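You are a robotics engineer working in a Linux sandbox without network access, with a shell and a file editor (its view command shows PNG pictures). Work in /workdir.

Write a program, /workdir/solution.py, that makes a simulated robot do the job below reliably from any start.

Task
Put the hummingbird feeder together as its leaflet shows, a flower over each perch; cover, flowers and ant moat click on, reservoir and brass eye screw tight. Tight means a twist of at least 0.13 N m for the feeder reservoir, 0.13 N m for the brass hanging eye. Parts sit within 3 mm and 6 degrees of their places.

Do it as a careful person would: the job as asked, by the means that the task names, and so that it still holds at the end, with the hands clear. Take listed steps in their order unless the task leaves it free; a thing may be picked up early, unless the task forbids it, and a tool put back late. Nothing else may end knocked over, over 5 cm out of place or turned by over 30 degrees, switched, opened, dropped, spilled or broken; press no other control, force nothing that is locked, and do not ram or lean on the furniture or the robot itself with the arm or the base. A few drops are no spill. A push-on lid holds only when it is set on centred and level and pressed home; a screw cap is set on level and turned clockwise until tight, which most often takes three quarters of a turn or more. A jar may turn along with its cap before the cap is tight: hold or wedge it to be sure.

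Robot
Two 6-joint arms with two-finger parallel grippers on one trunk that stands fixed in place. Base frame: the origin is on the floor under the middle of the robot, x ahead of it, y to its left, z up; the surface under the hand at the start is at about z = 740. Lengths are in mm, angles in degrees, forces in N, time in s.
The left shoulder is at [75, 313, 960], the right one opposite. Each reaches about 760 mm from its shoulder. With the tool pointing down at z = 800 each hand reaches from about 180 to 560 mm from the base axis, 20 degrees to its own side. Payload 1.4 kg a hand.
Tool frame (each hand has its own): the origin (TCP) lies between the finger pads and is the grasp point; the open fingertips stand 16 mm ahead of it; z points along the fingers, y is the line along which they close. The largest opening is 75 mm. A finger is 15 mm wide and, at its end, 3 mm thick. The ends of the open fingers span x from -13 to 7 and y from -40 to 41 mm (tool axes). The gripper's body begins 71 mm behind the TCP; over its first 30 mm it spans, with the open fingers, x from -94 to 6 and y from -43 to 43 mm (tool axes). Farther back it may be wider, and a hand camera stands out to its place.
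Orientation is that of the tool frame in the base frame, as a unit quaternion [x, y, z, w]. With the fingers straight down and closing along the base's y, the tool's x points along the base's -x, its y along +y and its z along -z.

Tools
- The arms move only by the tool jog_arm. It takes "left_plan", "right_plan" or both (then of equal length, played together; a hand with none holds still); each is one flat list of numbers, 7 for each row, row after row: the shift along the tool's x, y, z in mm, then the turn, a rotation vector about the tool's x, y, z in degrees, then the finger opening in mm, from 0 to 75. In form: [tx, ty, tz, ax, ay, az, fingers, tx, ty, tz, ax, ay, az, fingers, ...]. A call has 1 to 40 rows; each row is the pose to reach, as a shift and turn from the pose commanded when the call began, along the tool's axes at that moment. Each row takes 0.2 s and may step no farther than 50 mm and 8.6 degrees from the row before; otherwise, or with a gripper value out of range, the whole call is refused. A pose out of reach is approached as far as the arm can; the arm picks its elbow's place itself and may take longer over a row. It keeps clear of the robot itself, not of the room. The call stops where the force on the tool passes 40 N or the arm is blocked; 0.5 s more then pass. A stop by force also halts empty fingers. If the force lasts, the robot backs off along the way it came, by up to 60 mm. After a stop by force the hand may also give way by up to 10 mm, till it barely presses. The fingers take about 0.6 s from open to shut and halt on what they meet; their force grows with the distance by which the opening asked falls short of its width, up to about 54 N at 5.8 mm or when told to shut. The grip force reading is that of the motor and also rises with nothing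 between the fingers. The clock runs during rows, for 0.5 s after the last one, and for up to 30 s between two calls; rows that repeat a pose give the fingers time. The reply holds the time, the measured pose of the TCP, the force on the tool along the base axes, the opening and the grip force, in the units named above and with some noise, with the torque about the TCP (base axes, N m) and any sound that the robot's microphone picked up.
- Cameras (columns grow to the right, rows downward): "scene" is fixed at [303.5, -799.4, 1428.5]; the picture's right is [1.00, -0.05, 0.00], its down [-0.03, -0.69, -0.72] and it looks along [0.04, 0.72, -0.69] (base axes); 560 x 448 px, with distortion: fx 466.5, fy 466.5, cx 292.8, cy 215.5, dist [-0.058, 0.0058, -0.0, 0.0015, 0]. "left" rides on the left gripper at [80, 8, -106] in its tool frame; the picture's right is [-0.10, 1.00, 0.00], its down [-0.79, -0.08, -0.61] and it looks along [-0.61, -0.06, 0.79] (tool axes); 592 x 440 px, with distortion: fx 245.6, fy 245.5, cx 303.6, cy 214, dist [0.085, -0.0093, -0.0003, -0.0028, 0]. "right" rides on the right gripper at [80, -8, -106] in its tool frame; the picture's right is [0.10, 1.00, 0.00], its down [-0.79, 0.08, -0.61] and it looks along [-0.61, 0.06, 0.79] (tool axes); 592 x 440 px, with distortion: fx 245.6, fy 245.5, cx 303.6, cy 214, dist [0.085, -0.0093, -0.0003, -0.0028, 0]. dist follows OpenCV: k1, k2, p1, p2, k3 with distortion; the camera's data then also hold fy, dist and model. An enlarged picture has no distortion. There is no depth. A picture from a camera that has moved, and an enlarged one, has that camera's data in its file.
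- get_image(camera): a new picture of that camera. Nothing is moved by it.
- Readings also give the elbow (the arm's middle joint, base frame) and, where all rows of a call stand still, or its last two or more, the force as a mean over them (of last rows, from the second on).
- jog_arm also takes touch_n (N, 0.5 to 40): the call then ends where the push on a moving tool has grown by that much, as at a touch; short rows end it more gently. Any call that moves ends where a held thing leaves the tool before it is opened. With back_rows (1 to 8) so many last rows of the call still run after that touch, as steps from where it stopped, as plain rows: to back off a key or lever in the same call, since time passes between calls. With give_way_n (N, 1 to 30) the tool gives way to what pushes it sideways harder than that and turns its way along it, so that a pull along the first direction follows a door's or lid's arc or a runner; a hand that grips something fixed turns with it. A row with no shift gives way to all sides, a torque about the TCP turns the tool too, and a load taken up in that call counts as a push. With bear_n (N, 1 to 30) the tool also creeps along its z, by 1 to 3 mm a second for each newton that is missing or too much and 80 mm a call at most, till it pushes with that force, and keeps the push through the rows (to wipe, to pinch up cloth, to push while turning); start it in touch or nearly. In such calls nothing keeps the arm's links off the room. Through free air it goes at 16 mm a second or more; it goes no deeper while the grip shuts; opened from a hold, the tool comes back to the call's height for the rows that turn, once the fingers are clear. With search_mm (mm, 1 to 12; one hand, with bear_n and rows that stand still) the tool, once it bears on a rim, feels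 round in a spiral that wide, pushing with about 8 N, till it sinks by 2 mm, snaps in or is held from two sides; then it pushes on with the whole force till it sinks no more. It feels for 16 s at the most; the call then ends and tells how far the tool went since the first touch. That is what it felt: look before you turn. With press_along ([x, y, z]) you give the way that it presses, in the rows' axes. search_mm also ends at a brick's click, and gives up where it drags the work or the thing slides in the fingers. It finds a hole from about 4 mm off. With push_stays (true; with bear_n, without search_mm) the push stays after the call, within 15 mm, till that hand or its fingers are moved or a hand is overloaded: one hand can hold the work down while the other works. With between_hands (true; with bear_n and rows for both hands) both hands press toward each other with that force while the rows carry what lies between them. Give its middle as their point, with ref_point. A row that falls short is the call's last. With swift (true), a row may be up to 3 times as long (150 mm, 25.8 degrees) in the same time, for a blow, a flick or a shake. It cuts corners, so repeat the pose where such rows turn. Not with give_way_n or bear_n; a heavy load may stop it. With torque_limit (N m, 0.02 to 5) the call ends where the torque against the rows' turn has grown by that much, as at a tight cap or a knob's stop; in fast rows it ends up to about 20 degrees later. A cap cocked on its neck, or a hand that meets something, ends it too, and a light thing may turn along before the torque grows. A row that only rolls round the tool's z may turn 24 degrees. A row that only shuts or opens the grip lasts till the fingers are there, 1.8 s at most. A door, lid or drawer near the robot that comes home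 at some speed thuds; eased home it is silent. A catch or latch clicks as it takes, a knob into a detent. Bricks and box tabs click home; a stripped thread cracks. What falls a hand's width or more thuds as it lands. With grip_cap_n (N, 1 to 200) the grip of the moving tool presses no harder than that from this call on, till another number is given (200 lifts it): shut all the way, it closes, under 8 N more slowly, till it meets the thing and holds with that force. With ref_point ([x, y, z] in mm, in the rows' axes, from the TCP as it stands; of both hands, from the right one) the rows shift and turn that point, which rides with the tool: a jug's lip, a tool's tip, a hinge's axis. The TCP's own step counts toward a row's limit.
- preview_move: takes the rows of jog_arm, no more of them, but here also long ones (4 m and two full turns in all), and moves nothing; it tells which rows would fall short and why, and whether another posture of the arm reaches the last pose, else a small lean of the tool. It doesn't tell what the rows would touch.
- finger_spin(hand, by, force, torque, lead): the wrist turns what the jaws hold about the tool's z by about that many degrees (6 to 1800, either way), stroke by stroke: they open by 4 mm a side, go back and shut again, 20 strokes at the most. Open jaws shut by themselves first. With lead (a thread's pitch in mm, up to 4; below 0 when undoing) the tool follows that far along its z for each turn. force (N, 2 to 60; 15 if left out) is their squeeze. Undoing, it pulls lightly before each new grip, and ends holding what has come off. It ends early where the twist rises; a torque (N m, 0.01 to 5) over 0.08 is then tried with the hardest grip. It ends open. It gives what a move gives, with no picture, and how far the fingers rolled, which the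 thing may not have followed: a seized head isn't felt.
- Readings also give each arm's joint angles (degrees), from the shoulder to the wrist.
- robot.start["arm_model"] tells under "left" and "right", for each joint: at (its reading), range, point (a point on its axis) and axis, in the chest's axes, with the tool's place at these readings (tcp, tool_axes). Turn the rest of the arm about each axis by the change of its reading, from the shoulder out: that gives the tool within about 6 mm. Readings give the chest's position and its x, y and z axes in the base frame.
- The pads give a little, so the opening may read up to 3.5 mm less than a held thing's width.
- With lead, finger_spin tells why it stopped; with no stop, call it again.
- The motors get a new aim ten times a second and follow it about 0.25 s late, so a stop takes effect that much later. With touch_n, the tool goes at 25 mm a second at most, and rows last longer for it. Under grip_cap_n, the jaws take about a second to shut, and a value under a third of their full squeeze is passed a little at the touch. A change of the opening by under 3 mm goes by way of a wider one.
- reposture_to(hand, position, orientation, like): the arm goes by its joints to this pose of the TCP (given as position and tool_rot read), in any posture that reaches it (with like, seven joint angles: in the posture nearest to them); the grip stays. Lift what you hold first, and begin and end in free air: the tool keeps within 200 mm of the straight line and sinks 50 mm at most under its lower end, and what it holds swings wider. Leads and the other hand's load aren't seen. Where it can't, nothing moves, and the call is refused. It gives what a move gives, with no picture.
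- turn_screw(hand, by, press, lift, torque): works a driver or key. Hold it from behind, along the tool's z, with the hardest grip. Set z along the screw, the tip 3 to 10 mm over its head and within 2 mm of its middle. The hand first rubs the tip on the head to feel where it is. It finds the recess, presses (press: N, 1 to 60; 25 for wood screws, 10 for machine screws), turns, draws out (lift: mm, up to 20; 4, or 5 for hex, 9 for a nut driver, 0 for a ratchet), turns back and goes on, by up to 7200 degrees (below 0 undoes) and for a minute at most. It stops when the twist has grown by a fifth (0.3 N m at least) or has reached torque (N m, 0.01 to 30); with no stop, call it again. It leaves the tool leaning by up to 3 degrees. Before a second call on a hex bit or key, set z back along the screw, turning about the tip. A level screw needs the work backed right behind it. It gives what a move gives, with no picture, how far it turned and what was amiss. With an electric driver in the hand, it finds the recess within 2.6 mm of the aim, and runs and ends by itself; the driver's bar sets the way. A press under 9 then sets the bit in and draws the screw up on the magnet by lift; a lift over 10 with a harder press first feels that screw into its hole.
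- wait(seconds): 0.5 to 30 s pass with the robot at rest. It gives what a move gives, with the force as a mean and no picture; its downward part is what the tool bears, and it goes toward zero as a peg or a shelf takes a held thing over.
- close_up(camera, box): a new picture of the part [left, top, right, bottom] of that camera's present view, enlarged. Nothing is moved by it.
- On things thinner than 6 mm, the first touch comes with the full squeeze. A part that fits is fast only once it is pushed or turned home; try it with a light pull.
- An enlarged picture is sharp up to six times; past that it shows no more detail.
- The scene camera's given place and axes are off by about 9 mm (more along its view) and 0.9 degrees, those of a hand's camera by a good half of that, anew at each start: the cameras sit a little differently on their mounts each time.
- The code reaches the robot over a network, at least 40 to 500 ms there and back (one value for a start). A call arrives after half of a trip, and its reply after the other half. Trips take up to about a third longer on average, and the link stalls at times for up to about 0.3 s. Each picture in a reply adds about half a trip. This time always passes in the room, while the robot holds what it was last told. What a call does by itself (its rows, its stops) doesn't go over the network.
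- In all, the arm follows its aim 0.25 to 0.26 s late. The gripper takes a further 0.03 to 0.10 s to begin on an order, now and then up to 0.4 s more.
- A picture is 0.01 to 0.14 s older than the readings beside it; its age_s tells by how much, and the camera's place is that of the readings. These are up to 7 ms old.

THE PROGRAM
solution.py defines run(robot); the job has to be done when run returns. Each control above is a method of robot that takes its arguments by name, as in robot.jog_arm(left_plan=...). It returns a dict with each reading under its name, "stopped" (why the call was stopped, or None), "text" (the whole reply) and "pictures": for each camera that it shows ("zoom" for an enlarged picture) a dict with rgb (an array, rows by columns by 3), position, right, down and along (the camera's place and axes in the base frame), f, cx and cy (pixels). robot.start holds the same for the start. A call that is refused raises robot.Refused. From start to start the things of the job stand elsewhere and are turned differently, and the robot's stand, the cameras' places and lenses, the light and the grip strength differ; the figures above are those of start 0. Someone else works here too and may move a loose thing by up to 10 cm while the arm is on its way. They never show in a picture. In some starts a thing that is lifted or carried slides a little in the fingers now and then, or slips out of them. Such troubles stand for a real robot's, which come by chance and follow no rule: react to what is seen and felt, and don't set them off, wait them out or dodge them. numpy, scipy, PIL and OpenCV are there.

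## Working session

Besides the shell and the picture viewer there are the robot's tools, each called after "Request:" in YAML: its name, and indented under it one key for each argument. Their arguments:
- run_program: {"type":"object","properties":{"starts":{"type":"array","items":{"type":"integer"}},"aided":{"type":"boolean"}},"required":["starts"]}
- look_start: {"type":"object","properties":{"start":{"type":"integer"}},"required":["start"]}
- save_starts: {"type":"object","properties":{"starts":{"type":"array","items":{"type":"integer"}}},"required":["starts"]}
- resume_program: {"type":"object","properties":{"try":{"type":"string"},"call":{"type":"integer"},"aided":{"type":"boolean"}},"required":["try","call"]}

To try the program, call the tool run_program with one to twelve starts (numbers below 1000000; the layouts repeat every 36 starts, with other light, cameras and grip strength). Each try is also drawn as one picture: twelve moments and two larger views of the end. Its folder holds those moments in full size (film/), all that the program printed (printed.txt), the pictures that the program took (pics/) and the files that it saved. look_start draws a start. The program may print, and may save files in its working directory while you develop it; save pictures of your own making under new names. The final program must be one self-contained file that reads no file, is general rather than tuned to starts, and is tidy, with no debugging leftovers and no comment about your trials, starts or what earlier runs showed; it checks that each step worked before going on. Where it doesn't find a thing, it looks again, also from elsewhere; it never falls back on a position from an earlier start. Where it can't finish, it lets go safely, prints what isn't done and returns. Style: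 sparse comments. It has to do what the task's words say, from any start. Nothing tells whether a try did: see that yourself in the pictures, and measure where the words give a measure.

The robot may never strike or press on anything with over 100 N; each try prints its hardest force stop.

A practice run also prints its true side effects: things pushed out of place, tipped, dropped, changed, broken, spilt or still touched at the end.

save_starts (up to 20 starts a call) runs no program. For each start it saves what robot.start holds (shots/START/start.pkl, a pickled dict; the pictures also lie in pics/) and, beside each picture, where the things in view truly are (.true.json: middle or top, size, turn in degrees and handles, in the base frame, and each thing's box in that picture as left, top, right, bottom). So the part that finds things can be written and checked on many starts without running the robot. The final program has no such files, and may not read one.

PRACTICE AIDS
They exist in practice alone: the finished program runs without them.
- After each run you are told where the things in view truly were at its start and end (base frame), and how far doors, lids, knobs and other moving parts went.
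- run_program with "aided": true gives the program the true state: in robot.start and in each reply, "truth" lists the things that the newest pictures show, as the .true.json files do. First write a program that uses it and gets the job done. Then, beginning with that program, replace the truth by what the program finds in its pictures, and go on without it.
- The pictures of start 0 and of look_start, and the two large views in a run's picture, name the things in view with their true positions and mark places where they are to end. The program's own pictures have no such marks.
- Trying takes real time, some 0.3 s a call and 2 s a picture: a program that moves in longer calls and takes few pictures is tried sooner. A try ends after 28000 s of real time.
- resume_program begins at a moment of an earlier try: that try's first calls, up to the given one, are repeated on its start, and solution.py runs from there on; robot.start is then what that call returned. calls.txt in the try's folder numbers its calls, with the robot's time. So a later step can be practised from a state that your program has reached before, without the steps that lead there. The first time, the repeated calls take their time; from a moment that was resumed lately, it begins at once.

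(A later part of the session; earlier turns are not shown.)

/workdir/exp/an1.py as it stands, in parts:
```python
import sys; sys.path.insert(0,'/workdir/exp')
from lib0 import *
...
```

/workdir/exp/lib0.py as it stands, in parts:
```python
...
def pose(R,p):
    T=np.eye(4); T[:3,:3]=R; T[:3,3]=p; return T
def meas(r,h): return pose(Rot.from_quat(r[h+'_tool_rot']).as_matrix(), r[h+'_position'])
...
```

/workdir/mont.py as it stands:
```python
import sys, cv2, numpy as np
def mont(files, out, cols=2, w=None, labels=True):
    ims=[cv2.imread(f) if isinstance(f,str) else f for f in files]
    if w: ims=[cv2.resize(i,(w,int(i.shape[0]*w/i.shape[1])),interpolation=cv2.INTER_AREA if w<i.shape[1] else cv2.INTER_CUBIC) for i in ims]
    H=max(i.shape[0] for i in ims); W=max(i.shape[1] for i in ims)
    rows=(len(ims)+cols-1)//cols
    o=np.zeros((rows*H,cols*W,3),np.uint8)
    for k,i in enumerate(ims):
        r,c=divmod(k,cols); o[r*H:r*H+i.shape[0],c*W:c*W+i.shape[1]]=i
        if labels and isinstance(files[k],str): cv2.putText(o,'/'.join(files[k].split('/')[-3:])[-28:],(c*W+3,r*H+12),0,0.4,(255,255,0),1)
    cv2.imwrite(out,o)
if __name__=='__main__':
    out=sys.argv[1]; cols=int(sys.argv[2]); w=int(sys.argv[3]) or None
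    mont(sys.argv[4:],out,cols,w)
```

View /workdir/tmp/m7.png

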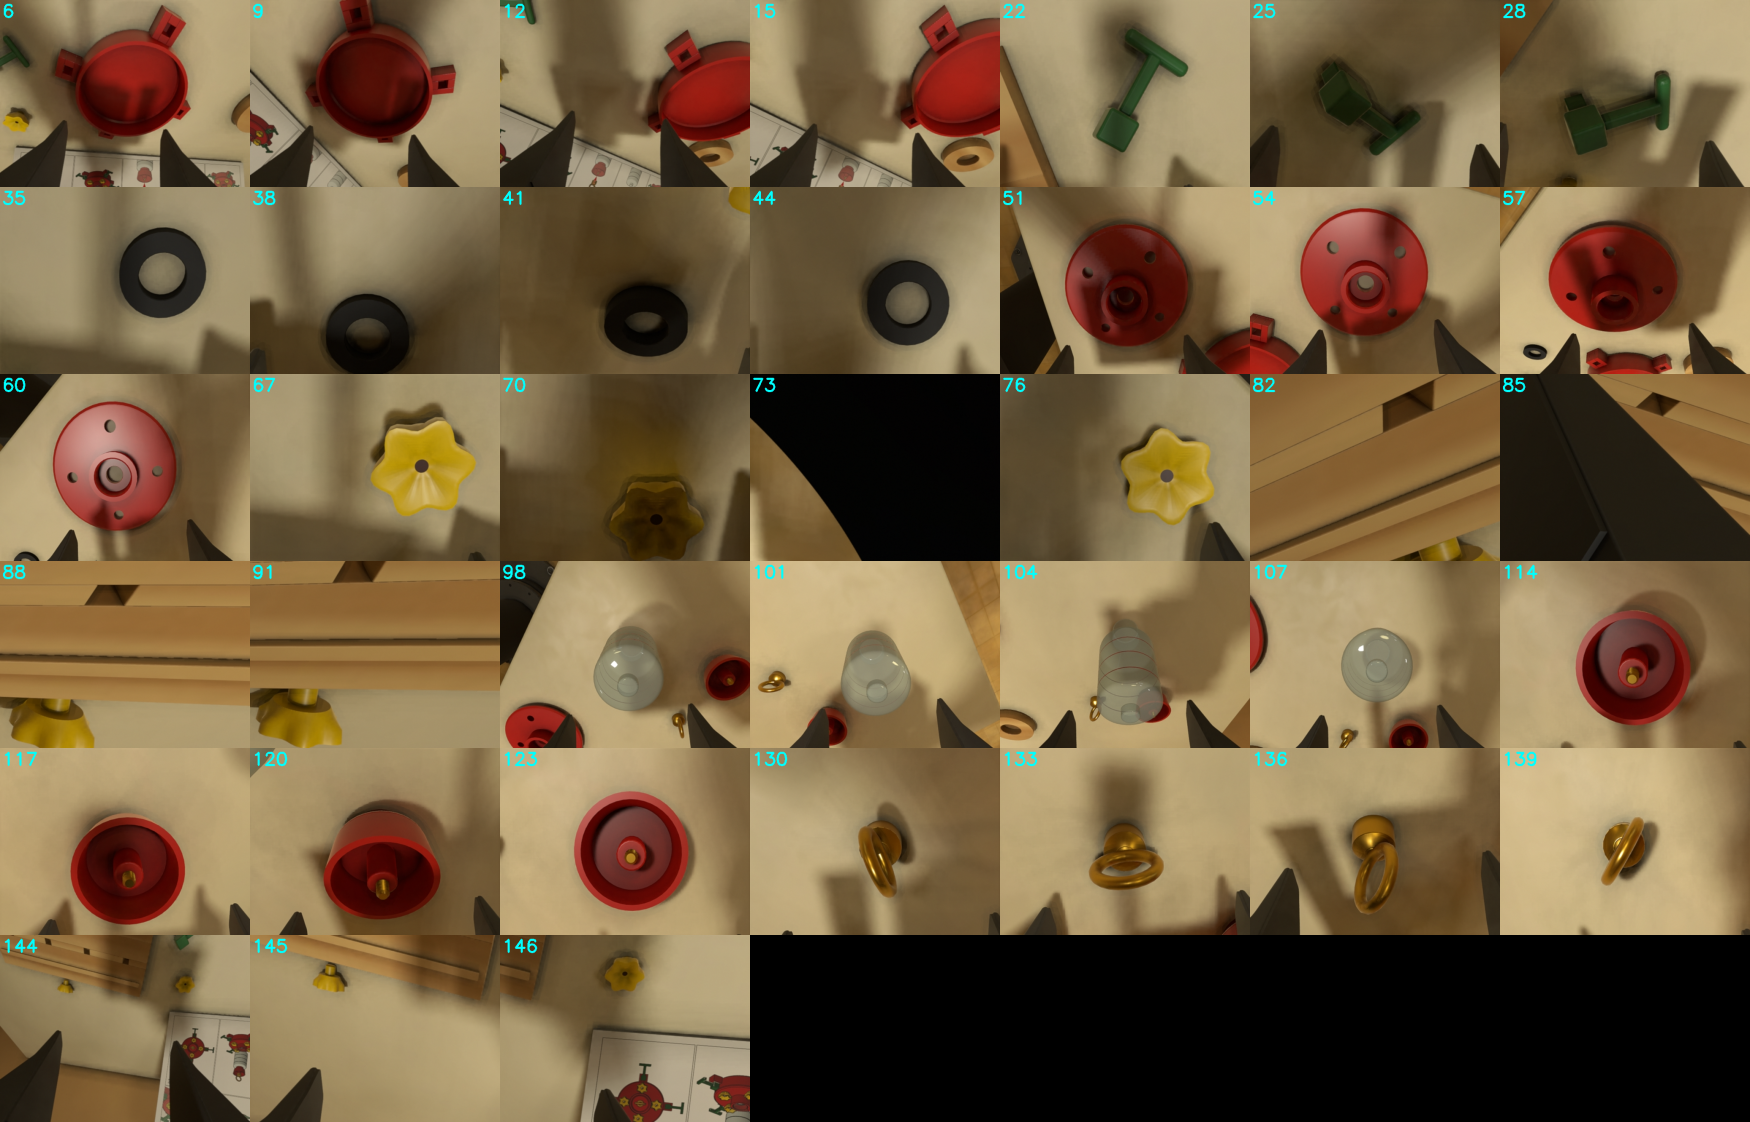

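View /workdir/tmp/m10.png

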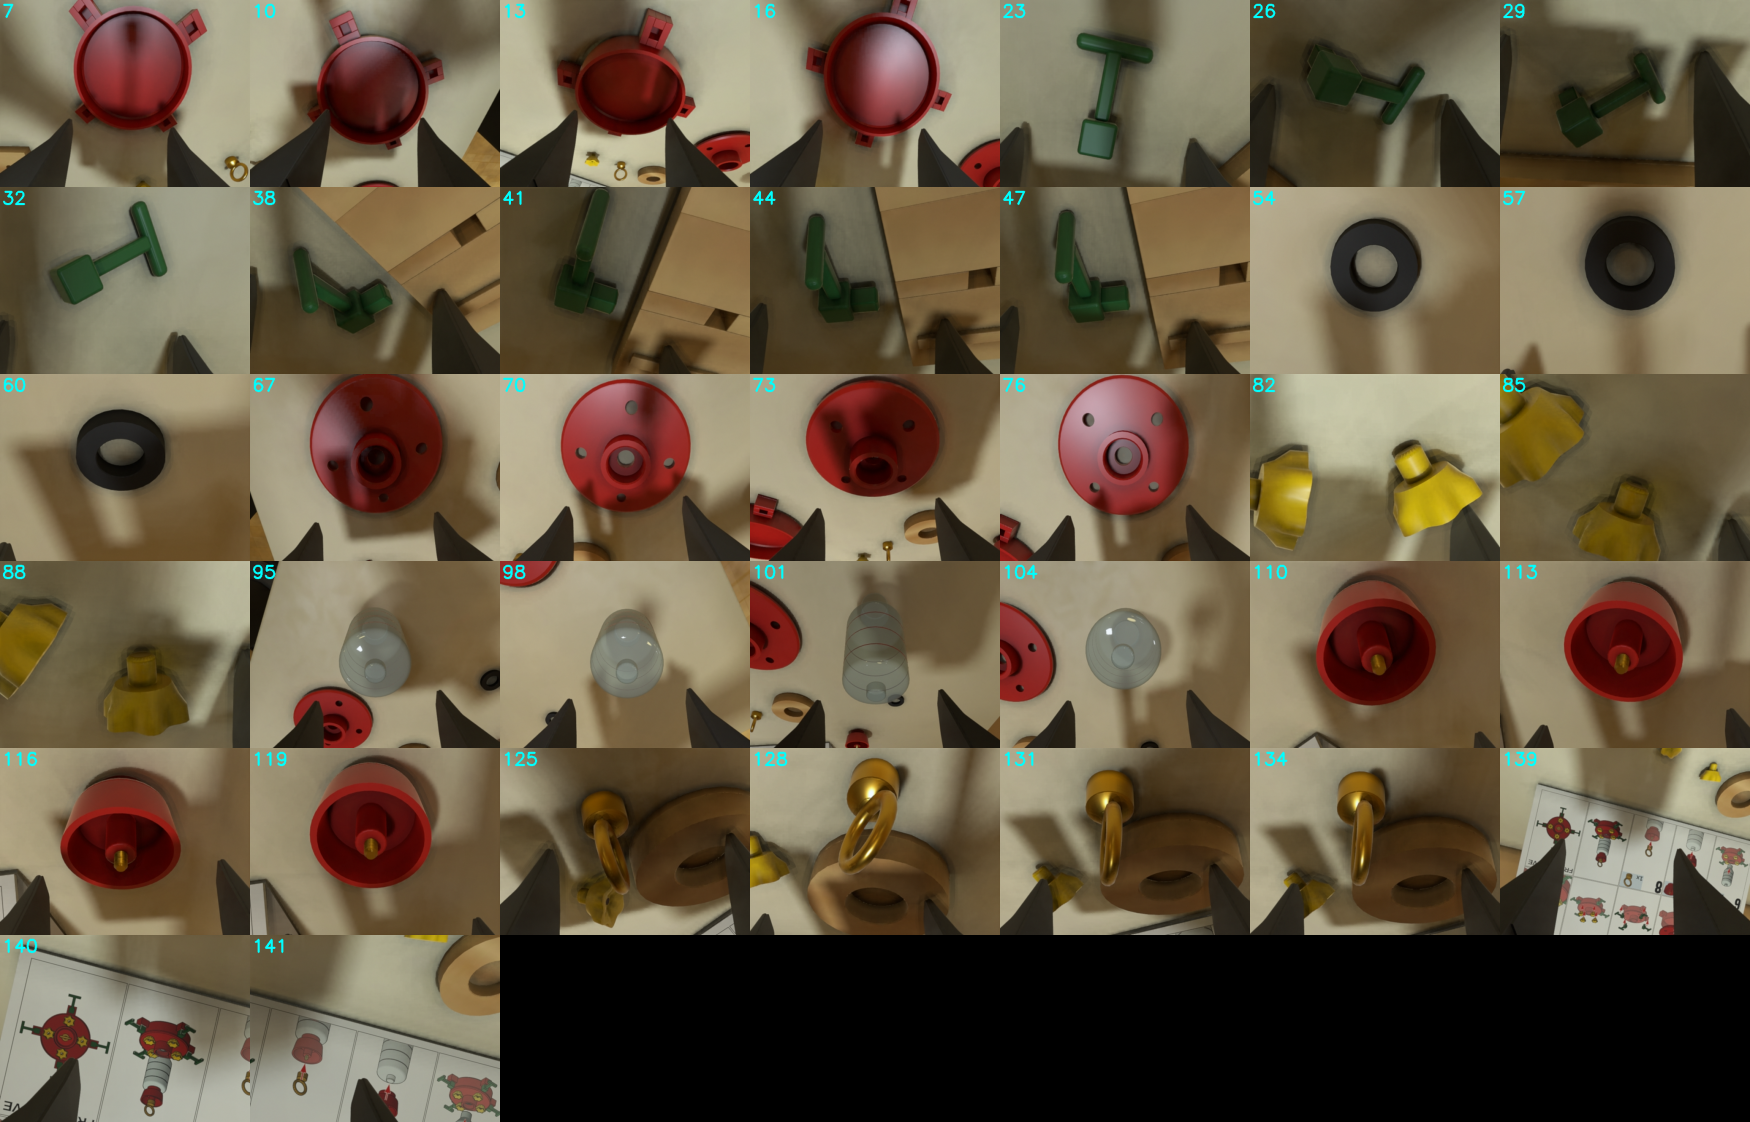

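```bash
cd /workdir; python3 - <<'EOF'
import pickle,numpy as np,cv2,sys
sys.path.insert(0,'exp'); from lib0 import *
from mont import mont
L={s:pickle.load(open(f'runs/004_start{s}/log.pkl','rb')) for s in (7,10)}
def g(s,i,gain=1.5): return np.clip(L[s][i][2]['pictures']['zoom']['rgb'][:,:,::-1]*gain,0,255).astype(np.uint8)
mont([g(10,44,2.2),g(10,23),g(10,82,1.1),g(7,76,1.1),g(7,120),g(10,131,2),g(7,60,1.2),g(7,104,1.2),g(10,13)],'tmp/a.png',3,0)
for s in range(6):
    st=pickle.load(open(f'shots/{s}/start.pkl','rb'))
    for h in('left','right'):
        p=st['pictures'][h]; C=pose(np.array([p['right'],p['down'],p['along']]).T,p['position']); M=np.linalg.inv(meas(st,h))@C
        print(s,h,M[:3,3],M[:3,0],M[:3,2],end=' ')
    print()
EOF
```

```text
0 left [  80.24    7.59 -106.17] [-0.1  1.  -0. ] [-0.61 -0.06  0.79] 0 right [  80.96   -7.73 -105.52] [ 0.1  1.  -0. ] [-0.61  0.06  0.79] 
1 left [  79.44    8.3  -106.04] [-0.1  1.   0. ] [-0.61 -0.06  0.79] 1 right [  79.07   -6.75 -105.2 ] [0.1 1.  0. ] [-0.61  0.06  0.79] 
2 left [  79.28    7.07 -106.27] [-0.1  1.  -0. ] [-0.61 -0.06  0.79] 2 right [  79.36   -9.32 -105.24] [ 0.1  1.  -0. ] [-0.61  0.06  0.79] 
3 left [  80.11    8.16 -106.34] [-0.1  1.   0. ] [-0.61 -0.06  0.79] 3 right [  80.79   -7.54 -105.23] [ 0.1  1.  -0. ] [-0.61  0.06  0.79] 
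4 left [  79.18    7.06 -106.08] [-0.1  1.  -0. ] [-0.61 -0.06  0.79] 4 right [  79.02   -9.08 -105.21] [ 0.1  1.  -0. ] [-0.61  0.06  0.79] 
5 left [  80.12    7.51 -106.04] [-0.1  1.  -0. ] [-0.61 -0.06  0.79] 5 right [  80.81   -8.02 -105.25] [ 0.1  1.  -0. ] [-0.61  0.06  0.79] 
```

View /workdir/tmp/a.png

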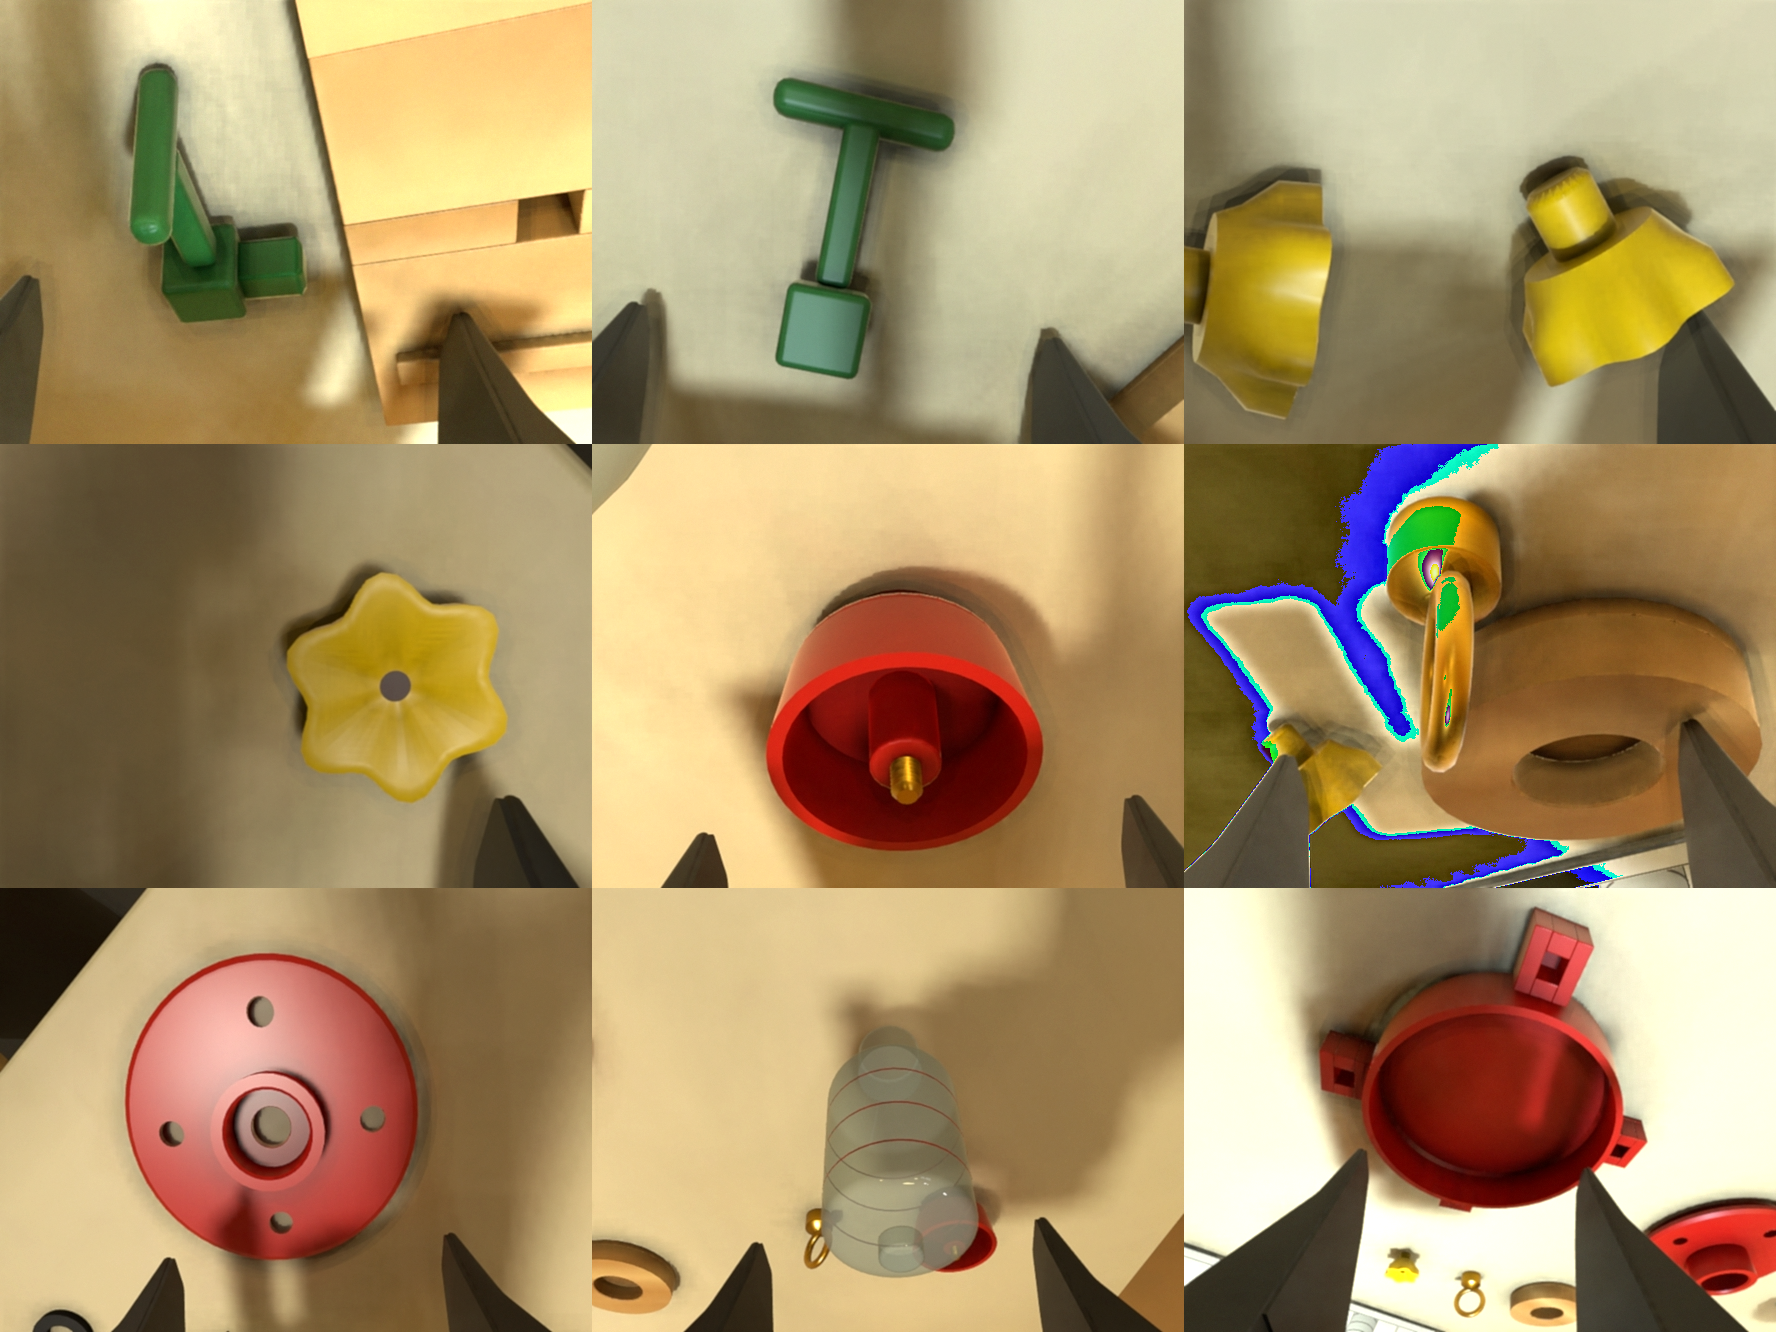

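```bash
cd /workdir; cat > src/a_geom.py <<'EOF'
"""Assembles the hummingbird feeder in the order of its leaflet.

Lengths are in mm and angles in degrees. A pose is a 4 x 4 matrix in the base frame.
"""
import itertools

import cv2
import numpy as np
from scipy.spatial import ConvexHull
from scipy.spatial.transform import Rotation

TABLE = 740.0
UP = np.array([0.0, 0.0, 1.0])
DOWN = np.diag([-1.0, 1.0, -1.0])
HANDS = ("left", "right")
norm = np.linalg.norm


# ---------------------------------------------------------------- poses

def rot(vector):
    return cv2.Rodrigues(np.radians(np.asarray(vector, float)))[0]


def rot_x(angle):
    return rot([angle, 0, 0])


def rot_y(angle):
    return rot([0, angle, 0])


def rot_z(angle):
    return rot([0, 0, angle])


def rotvec(R):
    return Rotation.from_matrix(R).as_rotvec(degrees=True)


def pose(R=None, p=(0, 0, 0)):
    T = np.eye(4)
    if R is not None:
        T[:3, :3] = R
    T[:3, 3] = p
    return T


def inv(T):
    return pose(T[:3, :3].T, -T[:3, :3].T @ T[:3, 3])


def apply(T, points):
    return np.asarray(points, float) @ T[:3, :3].T + T[:3, 3]


def shifted(T, by):
    return pose(T[:3, :3], T[:3, 3] + by)


def raised(T, by):
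    return shifted(T, UP * by)


def nudged(T, d):
    """T shifted by d[:3] and turned about its own origin by d[3:]."""
    return pose(rot(d[3:]) @ T[:3, :3], T[:3, 3] + d[:3])


def gap(A, B):
    """The nudge that takes A to B."""
    return np.r_[B[:3, 3] - A[:3, 3], rotvec(B[:3, :3] @ A[:3, :3].T)]


def unit(v):
    return v / (norm(v, axis=-1, keepdims=True) + 1e-12)


def wrap(angle, period=360.0):
    return (angle + period / 2) % period - period / 2


def heading(v):
    return np.degrees(np.arctan2(v[1], v[0]))


def angle_between(a, b):
    return np.degrees(np.arccos(np.clip(unit(a) @ unit(b), -1, 1)))


def swing(a, b):
    """The shortest rotation that takes direction a to direction b."""
    return rot(unit(np.cross(a, b)) * angle_between(a, b))


def levelled(T):
    return pose(swing(T[:3, 2], UP) @ T[:3, :3], T[:3, 3])


EOF
cat > src/b_mesh.py <<'EOF'
# ---------------------------------------------------------------- shapes

def lathe(profile, n=48, lobes=0):
    """A solid of revolution from (radius, height[, lobe depth]) points, listed outside upward."""
    a = np.arange(n) * 2 * np.pi / n
    V, F = [], []
    for point in profile:
        r = max(point[0], 0.01) + (point[2] * np.cos(lobes * a) if len(point) > 2 else 0)
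        V.append(np.c_[r * np.cos(a), r * np.sin(a), np.full(n, point[1])])
    i, j = np.arange(n), (np.arange(n) + 1) % n
    for k in range(0, n * (len(profile) - 1), n):
        F += [np.c_[k + i, k + j, k + n + j], np.c_[k + i, k + n + j, k + n + i]]
    return np.vstack(V), np.vstack(F)


def hull(points):
    V = np.asarray(points, float)
    shell = ConvexHull(V)
    F = shell.simplices.copy()
    flip = np.sum(np.cross(V[F[:, 1]] - V[F[:, 0]], V[F[:, 2]] - V[F[:, 0]]) * shell.equations[:, :3], 1) < 0
    F[flip] = F[flip, ::-1]
    return V, F


def box(xs, ys, zs, r=0.0):
    """A box whose edges are rounded with radius r."""
    signs = np.array(list(itertools.product((-1, 1), repeat=3)), float)
    span = np.array([xs, ys, zs], float)
    core = span.mean(1) + signs * ((span[:, 1] - span[:, 0]) / 2 - r)
    if r == 0:
        return core, hull(signs)[1]
    octant = unit(np.array([d for d in itertools.product((0, 1, 2), repeat=3) if max(d) == 2], float) + 0.02)
    bulge = signs[:, None] * octant
    return (core[:, None] + r * bulge).reshape(-1, 3), hull((signs[:, None] + 0.3 * bulge).reshape(-1, 3))[1]


def arc(r, z, radius, start, end, n=4):
    return [(r + radius * np.cos(a), z + radius * np.sin(a)) for a in np.radians(np.linspace(start, end, n))]


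def circle(r, z, x=0.0, n=32):
    a = np.arange(n) * 2 * np.pi / n
    return np.c_[x + r * np.cos(a), r * np.sin(a), np.full(n, z)]


def placed(piece, T):
    return apply(T, piece[0]), piece[1]


class Shape:
    """Triangles with their edges, and closed lines that are drawn on them."""

    def __init__(self, colour, pieces, lines=(), creases=True):
        self.colour = colour
        starts = np.cumsum([0] + [len(v) for v, _ in pieces])
        V = np.vstack([v for v, _ in pieces])
        self.F = F = np.vstack([f + s for (_, f), s in zip(pieces, starts)])
        self.N = unit(np.cross(V[F[:, 1]] - V[F[:, 0]], V[F[:, 2]] - V[F[:, 0]]))
        halves = np.sort(np.vstack([F[:, [0, 1]], F[:, [1, 2]], F[:, [2, 0]]]), 1)
        order = np.lexsort(halves.T)
        halves, face = halves[order], order % len(F)
        twin = np.flatnonzero((halves[1:] == halves[:-1]).all(1))
        self.E, self.sides = halves[twin], np.c_[face[twin], face[twin + 1]]
        self.sharp = np.sum(self.N[self.sides[:, 0]] * self.N[self.sides[:, 1]], 1) < 0.75
        self.creases = creases
        self.L = np.zeros((0, 2), int)
        for line in lines:
            i = len(V) + np.arange(len(line))
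            V, self.L = np.vstack([V, line]), np.vstack([self.L, np.c_[i, np.roll(i, -1)]])
        self.V = V
        self.shell = V[ConvexHull(V).vertices]
        self.middle = (V.min(0) + V.max(0)) / 2
        self.radius = norm(V - self.middle, axis=1).max()

    def screen(self, T):
        """Per facing triangle, the map from a point in the camera's frame to its three weights."""
        A, B, C = apply(T, self.V)[self.F].transpose(1, 0, 2)
        M = np.stack([np.cross(B, C), np.cross(C, A), np.cross(A, B)])
        det = np.sum(A * M[0], 1)
        facing = det < -1e-6
        return (M[:, facing] / det[facing, None]).astype(np.float32)

    def edges(self, T, spacing):
        """Points on the edges that may show from a camera at the origin, with their directions."""
        V, N = apply(T, self.V), self.N @ T[:3, :3].T
        front = (np.sum(N * V[self.F[:, 0]], 1) < 0)[self.sides]
        rim = front[:, 0] != front[:, 1]
        pick = np.flatnonzero(rim | (self.sharp & front[:, 0] & self.creases))
        E = np.vstack([self.E[pick], self.L])
        a, b = V[E[:, 0]], V[E[:, 1]]
        across = unit(np.cross(a, b))
        outward = N[self.sides[pick]].sum(1)
        smooth = np.flatnonzero(~self.sharp[pick])
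        across[:len(pick)] *= np.sign(np.sum(across[:len(pick)] * outward, 1))[:, None]
        across[smooth] = unit(outward[smooth])
        length = np.r_[0, np.cumsum(norm(unit(b) - unit(a), axis=1))]
        at = np.arange(spacing / 2, length[-1], spacing)
        k = np.searchsorted(length, at) - 1
        t = ((at - length[k]) / (length[k + 1] - length[k]))[:, None]
        is_rim = np.r_[rim[pick], np.zeros(len(self.L), bool)]
        return a[k] * (1 - t) + b[k] * t, across[k], is_rim[k], (E[k], t)


def covered(screen, points, margin=None):
    """Which points lie behind a screen's triangles; with no margin, anywhere on a ray through them."""
    p = points.astype(np.float32)
    a, b, c = (p @ m.T for m in screen)
    hit = (a >= 0) & (b >= 0) & (c >= 0)
    if margin is not None:
        hit &= a + b + c > (1 + margin / norm(p, axis=1))[:, None]
    return hit.any(1)


EOF
cat > exp/models.py <<'EOF'
def m_base(ro=58,ri=54,h=28,fl=3,lo=79.5,lw=10,lh=20,hc=69.5,hw=4.5):
    turns=[pose(rot_z(a)) for a in (0,90,180,270)]
    lug=box((ro-1.5,lo),(-lw,lw),(0,lh))
    hole=[(hc-hw,-hw,lh),(hc+hw,-hw,lh),(hc+hw,hw,lh),(hc-hw,hw,lh)]
    return Shape('red',[lathe([(0,0),(ro,0),(ro,h),(ri,h),(ri,fl),(0,fl)],96)]+[placed(lug,T) for T in turns],[apply(T,hole) for T in turns])
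def m_cover(r=59.5,z0=6,z1=10,ch=1.5,co=19,ci=15,h=33,hc=40,hr=4.7,sk=53,fl=13,cr=8):
    return Shape('red',[lathe([(cr,0),(sk,0),(sk,z0),(r,z0),(r,z1-ch),(r-ch,z1),(co,z1),(co,h),(ci,h),(ci,fl),(cr,fl),(cr,0)],96)],[apply(pose(rot_z(a)),circle(hr,z1,hc)) for a in (0,90,180,270)])
def m_perch(bw=6.5,bh=14,br=1,pw=4.2,ph=12,pr=.6,aw=2.5,ah=2.5,az=6.5,ar=1,cx=35.5,cr=3,cl=15,cz=6.5):
    bar=lathe(arc(0,-cl+cr,cr,-90,0,5)+arc(0,cl-cr,cr,0,90,5),16)
    return Shape('green',[box((-bw,bw),(-bw,bw),(0,bh),br),box((-pw,pw),(-pw,pw),(-ph,2),pr),box((0,cx),(-aw,aw),(az-ah,az+ah),ar),placed(bar,pose(rot_x(90),(cx,0,cz)))],creases=False)
def m_flower(sr=4.2,sc=.6,sh=9,r0=8.5,r1=9.5,z1=13,l1=.5,r2=10.7,z2=17,l2=1,r3=11.8,z3=20.3,l3=1.3,h=21,r4=11.2,hr=1.8,hz=15,l0=0.):
    return Shape('yellow',[lathe([(0,0),(sr-sc,0),(sr,sc),(sr,sh),(r0,sh,l0),(r1,z1,l1),(r2,z2,l2),(r3,z3,l3),(r4,h,l3),(hr,hz-.3),(0,hz-.3)],60,6)],[circle(hr,hz,n=16)],creases=False)
def m_gasket(ro=14.5,ri=8,h=6):
    return Shape('black',[lathe([(ri,0),(ro,0),(ro,h),(ri,h),(ri,0)])])
def m_moat(r0=24,r1=26.5,h=30,ri=23.5,ri0=21,fl=12,pr=7,ph=32,sr=3,sh=42):
    return Shape('red',[lathe([(0,0),(r0,0),(r1,h),(ri,h),(ri0,fl),(pr,fl),(pr,ph),(sr,ph),(sr,sh),(0,sh)],64)])
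def m_eye(r=9,h=11,R=13,t=2.5,z=25.5,ch=.8):
    ring=lathe(arc(R,0,t,-180,180,17),48)
    return Shape('brass',[lathe([(0,0),(r,0),(r,h-ch),(r-ch,h),(0,h)]),placed(ring,pose(rot_x(90),(0,0,z)))])
def m_bottle(nr=14,nh=18,r=28,sh=42,th=114,cr=8,kr=8,h=124,z1=55,z2=75,z3=95):
    return Shape('clear',[lathe([(0,0),(nr,0),(nr,nh),(r,sh)]+arc(r-cr,th-cr,cr,0,90,5)+[(kr,th),(kr,h),(0,h)],64)],[circle(r+.1,z,n=64) for z in (z1,z2,z3)])
EOF
python3 - <<'EOF'
import pickle,numpy as np,cv2
np.set_printoptions(precision=2,suppress=True,linewidth=170)
# table colour per start and camera
for s in range(20):
    st=pickle.load(open(f'shots/{s}/start.pkl','rb')); o=[]
    for c in('scene','left','right'):
        p=st['pictures'][c]; R=np.array([p['right'],p['down'],p['along']])
        g=np.array([(x,y,740) for x in range(330,620,10) for y in range(-450,450,10)],float); q=(g-p['position'])@R.T; q=q[q[:,2]>10]
        u=(q[:,:2]/q[:,2:]*p['f']+[p['cx'],p['cy']]).astype(int); u=u[(u>=0).all(1)&(u[:,0]<p['rgb'].shape[1])&(u[:,1]<p['rgb'].shape[0])]
        v=p['rgb'][u[:,1],u[:,0]].astype(float); v=v[v[:,1]>np.percentile(v[:,1],65)]; m=np.median(v,0); o.append(np.r_[m[1],m[0]/m[1],m[2]/m[1]])
    print(s,*o)
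EOF
```

```text
0 [171.     1.09   0.78] [204.     1.13   0.76] [188.     1.13   0.76]
1 [219.     1.1    0.77] [205.     1.09   0.77] [246.     1.04   0.76]
2 [186.     1.18   0.72] [191.     1.13   0.75] [193.     1.17   0.74]
3 [169.     1.17   0.73] [173.     1.16   0.74] [164.     1.18   0.73]
4 [171.     1.11   0.75] [213.     1.15   0.74] [206.     1.21   0.73]
5 [152.     1.11   0.76] [155.     1.12   0.75] [156.     1.17   0.72]
6 [167.     1.14   0.72] [150.     1.15   0.7 ] [158.     1.17   0.71]
7 [181.     1.11   0.76] [175.     1.13   0.73] [154.     1.12   0.74]
8 [174.     1.14   0.75] [187.     1.13   0.74] [154.     1.14   0.74]
9 [139.     1.16   0.74] [143.     1.11   0.77] [141.     1.14   0.76]
10 [184.5    1.09   0.81] [167.     1.06   0.83] [183.     1.03   0.83]
11 [178.     1.11   0.8 ] [197.     1.1    0.81] [170.     1.16   0.78]
12 [158.     1.16   0.73] [154.     1.18   0.73] [154.     1.13   0.74]
13 [224.     1.1    0.75] [206.     1.16   0.73] [231.     1.08   0.77]
14 [191.    1.2   0.7] [174.5    1.16   0.71] [229.     1.1    0.74]
15 [173.     1.13   0.71] [178.     1.17   0.71] [181.     1.17   0.69]
16 [169.     1.17   0.72] [176.     1.17   0.71] [180.     1.16   0.73]
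17 [153.     1.18   0.74] [180.     1.13   0.74] [174.     1.16   0.74]
18 [176.     1.2    0.71] [189.     1.1    0.76] [160.     1.11   0.76]
19 [166.     1.14   0.75] [165.     1.16   0.73] [151.     1.14   0.75]
```

```bash
cd /workdir; cat > src/d_vision.py <<'EOF'
# ---------------------------------------------------------------- pictures

TABLE_COLOUR = np.array([1.14, 1.0, 0.74])
# For each colour: a mix of red, green and blue that the table lacks, and its least share of the brightness.
KEYS = {
    "red": ((1.0, -1.55, 0.55), 0.22),
    "green": ((-1.0, 1.55, -0.55), 0.22),
    "yellow": ((0.0, 0.62, -1.0), 0.2),
    "brass": ((0.0, 0.62, -1.0), 0.2),
    "clear": ((-0.5, 0.1, 0.75), 0.16),
    "black": ((-0.33, -0.34, -0.33), 0.0),
}


def soft(x):
    return np.clip(0.5 + 0.5 * x, 0, 1)


def likeness(rgb, colour):
    """How much the pixels look like a colour, from 0 to 1."""
    mix, least = KEYS[colour]
    r, g, b = rgb[..., 0], rgb[..., 1], rgb[..., 2]
    bright = (r + g + b) / 3 + 4
    if colour == "black":
        return soft((0.42 - (r - b) / bright) / 0.12) * soft((85 - bright) / 15)
    p = soft(((mix[0] * r + mix[1] * g + mix[2] * b) / bright - least) / (0.4 * least))
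    if colour in ("yellow", "brass"):
        p = p * soft((2.3 - r / (g + 2)) / 0.2)
    return p


class View:
    """A picture and the pose T of the camera that took it."""

    def __init__(self, picture, balance=1.0):
        self.rgb = cv2.GaussianBlur(picture["rgb"].astype(np.float32), (0, 0), 0.7) * np.float32(balance)
        self.size = np.array(self.rgb.shape[1::-1])
        self.f = picture["f"]
        self.scale = np.array([self.f, picture.get("fy", self.f)])
        self.centre = np.array([picture["cx"], picture["cy"]]) + PIXEL_ORIGIN
        self.dist = np.array(picture.get("dist", np.zeros(5)), float)
        axes = np.array([picture["right"], picture["down"], picture["along"]], float).T
        self.T = self.given = pose(Rotation.from_matrix(axes).as_matrix(), picture["position"])
        self.screens = []

    def pixels(self, points):
        """Pixels of points in the camera's frame."""
        x, y = (points[..., :2] / np.maximum(points[..., 2:], 1.0)).T
        k1, k2, p1, p2, _ = self.dist
        r2 = np.minimum(x * x + y * y, 4.0)
        radial = 1 + k1 * r2 + k2 * r2 * r2
        return np.array([x * radial + 2 * p1 * x * y + p2 * (r2 + 2 * x * x),
                         y * radial + 2 * p2 * x * y + p1 * (r2 + 2 * y * y)]).T * self.scale + self.centre

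    def project(self, points):
        return self.pixels(apply(inv(self.T), points))

    def inside(self, pixels, border=0):
        return ((pixels >= border) & (pixels <= self.size - 1 - border)).all(-1)

    def rays(self, pixels):
        x = (np.asarray(pixels, float).reshape(-1, 1, 2) - self.centre) / self.scale
        x = cv2.undistortPoints(x, np.eye(3), self.dist)[:, 0]
        return unit(np.c_[x, np.ones(len(x))]) @ self.T[:3, :3].T

    def on_level(self, pixels, z):
        rays = self.rays(pixels)
        return self.T[:3, 3] + rays * (z - self.T[2, 3]) / np.minimum(rays[:, 2:], -1e-3)

    def sample(self, pixels):
        u = np.asarray(pixels, np.float32)
        return cv2.remap(self.rgb, u[..., 0], u[..., 1], cv2.INTER_LINEAR, borderMode=cv2.BORDER_REPLICATE)

    def silhouette(self, shape, T, shrink=1):
        mask = np.zeros(self.size[::-1] // shrink, np.uint8)
        corners = np.round((self.project(apply(T, shape.V)) + 0.5) * 16 / shrink - 8).clip(-1e5, 1e5)
        facing = np.sum(shape.N * (shape.V[shape.F[:, 0]] - apply(inv(T), self.T[:3, 3])), 1) < 0
        for triangle in corners.astype(np.int32)[shape.F[facing]]:
            cv2.fillConvexPoly(mask, triangle, 1, shift=4)
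        return mask


class Outline:
    """The edges of a shape that a view should show, sampled as points on the shape."""

    def __init__(self, view, shape, T, spacing=5.0):
        self.view, self.colour = view, shape.colour
        C = inv(view.T) @ T
        P, across, rim, (edge, along) = shape.edges(C, spacing / view.f)
        normal = unit(view.pixels(P + 0.01 * across) - view.pixels(P))
        step = across * norm(P, axis=1)[:, None] / view.f
        screen = shape.screen(C)
        keep = np.flatnonzero(P[:, 2] > 10)
        keep = keep[~covered(screen, P[keep], 0.7)]
        self.whole = max(len(keep), 1)
        keep = keep[view.inside(view.pixels(P[keep]), 3)]
        for other, spare in view.screens:
            for side in (-1, 1):
                clear = P[keep] + side * (spare * across[keep] + 2 * step[keep])
                keep = keep[~covered(other, clear, -6.0)]
        self.points, self.normal = apply(inv(C), P[keep]), normal[keep]
        self.edge, self.along = edge[keep], along[keep]
        self.outer = rim[keep] & ~covered(screen, P[keep] + 2.5 * step[keep])

    def search(self, T, reach, inner):
        """Finds the picture's edge near each point; returns its pixel and how clear it is."""
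        view = self.view
        at = view.project(apply(T, self.points))
        step = max(0.7, reach / 14)
        offsets = np.arange(-int(reach / step) - 4, int(reach / step) + 5) * step
        line = at[:, None] + offsets[:, None] * self.normal[:, None]
        tangent = self.normal[:, None, ::-1] * (1.3, -1.3)
        rgb = (view.sample(line) + view.sample(line + tangent) + view.sample(line - tangent)) / 3
        like, key, bright = likeness(rgb, self.colour), rgb @ np.float32(KEYS[self.colour][0]), rgb.mean(2) + 12
        level = (bright[:, :-6] + bright[:, 6:]) / 2
        drop = (key[:, 2:-4] - key[:, 4:-2]) / level
        score = np.clip(drop, 0, None) * np.clip(like[:, :-6] - like[:, 6:], 0, 1) * self.outer[:, None] * 6
        if inner:
            change = norm(rgb[:, 2:-4] - rgb[:, 4:-2], axis=2) / level
            plain = 2 * change * np.maximum(like[:, :-6], like[:, 6:] * ~self.outer[:, None])
            score = np.where((score.max(1) > 0.25)[:, None], score, np.minimum(plain, 0.25 + 0.1 * plain))
        offsets = offsets[3:-3]
        k = 1 + np.argmax((np.sqrt(score) * np.exp(-0.5 * (offsets / reach) ** 2))[:, 1:-1], 1)
        a, b, c = (score[np.arange(len(k)), k + d] for d in (-1, 0, 1))
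        fine = np.clip(0.5 * (a - c) / np.minimum(a - 2 * b + c, -1e-6), -1, 1)
        return at + (offsets[k] + fine * step)[:, None] * self.normal, np.clip((b - 0.06) / 0.4, 0, 1)

    def misfit(self, T, found):
        """Each point's distance from its edge in pixels, and its change with a nudge of T."""
        view, world = self.view, apply(T, self.points)
        P = apply(inv(view.T), world)
        at = view.pixels(P)
        slope = np.stack([np.sum((view.pixels(P + 0.01 * d) - at) * self.normal, 1) * 100
                          for d in view.T[:3, :3]], 1)
        return (np.sum((found - at) * self.normal, 1),
                np.c_[slope, np.radians(np.cross(world - T[:3, 3], slope))])


class Fit:
    """A shape's pose T, how well it is known (info), and the share of its edges that agree (score)."""

    def __init__(self, T, info=np.zeros((6, 6)), score=0.0, shown=0.0):
        self.T, self.info, self.score, self.shown = T, info, score, shown


def fit(views, shape, T, reach=4.0, slack=(8, 8, 8, 10, 10, 10), rounds=7):
    """Moves a shape until its edges lie on those of the views; slack is how far off T may be."""
    prior, anchor = np.diag(1.0 / np.square(slack)), T
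    info = np.zeros((6, 6))
    agree = seen = whole = 0
    for n in range(rounds):
        late = n >= rounds - 3
        matches = []
        for view in views:
            per_mm = view.f / norm(T[:3, 3] - view.T[:3, 3])
            pixels = max(2.5, reach * per_mm * 0.55 ** max(n - 1, 0))
            outline = Outline(view, shape, T, np.clip(shape.radius * per_mm / (40 if late else 16), 1.5, 12))
            if len(outline.points) > 5:
                matches.append((outline, max(0.7, pixels / 3)) + outline.search(T, pixels, late))
        if not matches:
            return Fit(T)
        for _ in range(3):
            info, pull = np.zeros((6, 6)), np.zeros(6)
            agree = seen = whole = 0
            for outline, spread, found, clear in matches:
                error, slope = outline.misfit(T, found)
                weight = clear / (1 + (error / spread) ** 2) ** 2 / spread ** 2 * min(1, 40 / len(error))
                info += slope.T @ (slope * weight[:, None])
                pull += slope.T @ (error * weight)
                worth = np.where(outline.outer, 1.0, 0.3)
                agree += worth @ ((np.abs(error) < 1.6) & (clear > 0.25))
                seen += worth.sum()
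                whole += worth.sum() * outline.whole / len(error)
            T = nudged(T, np.linalg.solve(info + prior, pull + prior @ gap(T, anchor)))
    return Fit(T, info, agree / seen, seen / whole)


EOF
cat > exp/vz.py <<'EOF'
import sys,pickle,time; sys.path.insert(0,'/workdir/exp'); sys.path.insert(0,'/workdir')
for f in('src/a_geom.py','src/b_mesh.py','exp/models.py'): exec(compile(open('/workdir/'+f).read(),f,'exec'))
PIXEL_ORIGIN=-0.5
exec(compile(open('/workdir/src/d_vision.py').read(),'d_vision','exec'))
from mont import mont
np.set_printoptions(precision=2,suppress=True,linewidth=170)
def draw(view,shape,T,im=None,txt='',gain=1.3):
    if im is None: im=np.clip(view.rgb[:,:,::-1]*gain,0,255).astype(np.uint8).copy()
    o=Outline(view,shape,T,4)
    for u,ou in zip(view.project(apply(T,o.points)),o.outer): cv2.circle(im,(int(u[0]*8+.5),int(u[1]*8+.5)),8,(255,0,0) if ou else (255,255,0),-1,cv2.LINE_AA,3)
    if txt: cv2.putText(im,txt,(4,28),0,0.9,(255,255,255),2)
    return im
def crop(im,view,shape,T,size=300):
    u=view.project(apply(T,shape.shell)); c=(u.min(0)+u.max(0))/2; r=(u.max(0)-u.min(0)).max()*.58+4; k=size/2/r
    return cv2.warpAffine(im,np.array([[k,0,size/2-k*c[0]],[0,k,size/2-k*c[1]]]),(size,size),flags=cv2.INTER_AREA if k<1 else cv2.INTER_CUBIC)
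EOF
cat > exp/an2.py <<'EOF'
exec(open('/workdir/exp/vz.py').read())
MK={'feeder base':m_base,'feeder cover':m_cover,'perch':m_perch,'feeder flower':m_flower,'rubber gasket':m_gasket,'ant moat':m_moat,'brass hanging eye':m_eye,'feeder reservoir':m_bottle}
def align(view,shape,T):
    m=(likeness(view.rgb,shape.colour)>.5).astype(np.uint8)
    n,lab,st,cen=cv2.connectedComponentsWithStats(m)
    s=view.silhouette(shape,T,2); A=s.sum()*4; u0=view.project(apply(T,shape.middle))
    if n<2 or A==0: return None
    k=1+np.argmin([abs(np.log(st[i,4]/A))+norm(cen[i]-u0)/view.f*3 for i in range(1,n)])
    for it in range(2):
        s=view.silhouette(shape,T,2)
        if s.sum()==0: return None
        yy,xx=np.nonzero(s); u=np.array([xx.mean(),yy.mean()])*2+.5
        a,b=view.rays([u,cen[k]]); R=swing(a,b); c=view.T[:3,3]
        T=pose(R@T[:3,:3],c+R@(T[:3,3]-c))
    return T
out={}
for s in(2,7,10):
    L=pickle.load(open(f'runs/004_start{s}/log.pkl','rb'))
    for i,(n,k,r) in enumerate(L):
        if n!='close_up' or 'name' not in r: continue
        name=r['name']; v=View(r['pictures']['zoom']); sh=MK[name]()
        c=[t for t in r['truth'] if t['name']==name]
        if not c: continue
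        mid=v.rays([v.size/2])[0]
        t=min(c,key=lambda t:angle_between(np.array(t['centre'])-v.T[:3,3],mid))
        if name=='perch': Rs=[rot_z(t['yaw']+a)@R for a in(0,90,180,270) for R in ([rot_y(23)] if t['tilt']<40 else [rot_x(90)@rot_z(14),rot_x(-90)@rot_z(-14)])]
        elif name=='feeder flower': Rs=[rot_z(a) for a in(0,20,40)] if t['tilt']<9 else [rot_z(a)@rot_y(58)@rot_z(b) for a in range(0,360,30) for b in (0,30)]
        elif name=='brass hanging eye': Rs=[rot_z(t['yaw']+a) for a in(0,90)]
        elif name=='feeder cover': Rs=[rot_z(t['yaw']+a) for a in(0,45)]
        else: Rs=[rot_z(t['yaw'])]
        best=None; t0=time.time()
        for R in Rs:
            T=align(v,sh,pose(R,np.array(t['centre'])-R@sh.middle))
            if T is None: continue
            f=fit([v],sh,T,reach=5,rounds=9)
            if best is None or f.score>best.score: best=f
        if best: out.setdefault(name,[]).append((s,i,r['pictures']['zoom'],best.T,best.score))
pickle.dump(out,open('tmp/fits.pkl','wb'))
ims=[]
for name,Ls in out.items():
    sh=MK[name](); print(name,[round(x[4],2) for x in Ls])
    for s,i,p,T,sc in sorted(Ls,key=lambda x:-x[4])[:3]:
        v=View(p); ims.append(crop(draw(v,sh,T),v,sh,T))
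mont(ims,'tmp/a.png',6)
EOF
time python3 exp/an2.py
```

```text
feeder base [np.float64(0.78), np.float64(0.59), np.float64(0.6), np.float64(0.7), np.float64(0.7), np.float64(0.71), np.float64(0.69), np.float64(0.8), np.float64(0.77), np.float64(0.67), np.float64(0.8)]
perch [np.float64(0.68), np.float64(0.73), np.float64(0.67), np.float64(0.68), np.float64(0.75), np.float64(0.67), np.float64(0.73), np.float64(0.69), np.float64(0.67), np.float64(0.68), np.float64(0.71), np.float64(0.66), np.float64(0.73), np.float64(0.78), np.float64(0.82)]
rubber gasket [np.float64(0.98), np.float64(0.97), np.float64(0.77), np.float64(0.97), np.float64(0.99), np.float64(0.08), np.float64(0.05), np.float64(0.82), np.float64(0.94), np.float64(0.83), np.float64(0.74)]
feeder cover [np.float64(0.81), np.float64(0.83), np.float64(0.79), np.float64(0.83), np.float64(0.84), np.float64(0.85), np.float64(0.78), np.float64(0.86), np.float64(0.86), np.float64(0.87), np.float64(0.79), np.float64(0.86)]
feeder flower [np.float64(0.57), np.float64(0.66), np.float64(0.55), np.float64(0.51), np.float64(0.71), np.float64(0.1), np.float64(0.01), np.float64(0.49), np.float64(0.47), np.float64(0.25), np.float64(0.44), np.float64(0.45), np.float64(0.48), np.float64(0.56), np.float64(0.53)]
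feeder reservoir [np.float64(0.21), np.float64(0.26), np.float64(0.13), np.float64(0.29), np.float64(0.04), np.float64(0.05), np.float64(0.47), np.float64(0.03), np.float64(0.03), np.float64(0.06), np.float64(0.05)]
ant moat [np.float64(0.48), np.float64(0.63), np.float64(0.55), np.float64(0.57), np.float64(0.84), np.float64(0.7), np.float64(0.55), np.float64(0.98), np.float64(0.53), np.float64(0.54), np.float64(0.48), np.float64(0.53)]
brass hanging eye [np.float64(0.75), np.float64(0.65), np.float64(0.72), np.float64(0.7), np.float64(0.75), np.float64(0.63), np.float64(0.72), np.float64(0.58), np.float64(0.26), np.float64(0.67), np.float64(0.78), np.float64(0.74)]
real	0m55.305s
user	1m35.375s
sys	0m5.137s
```

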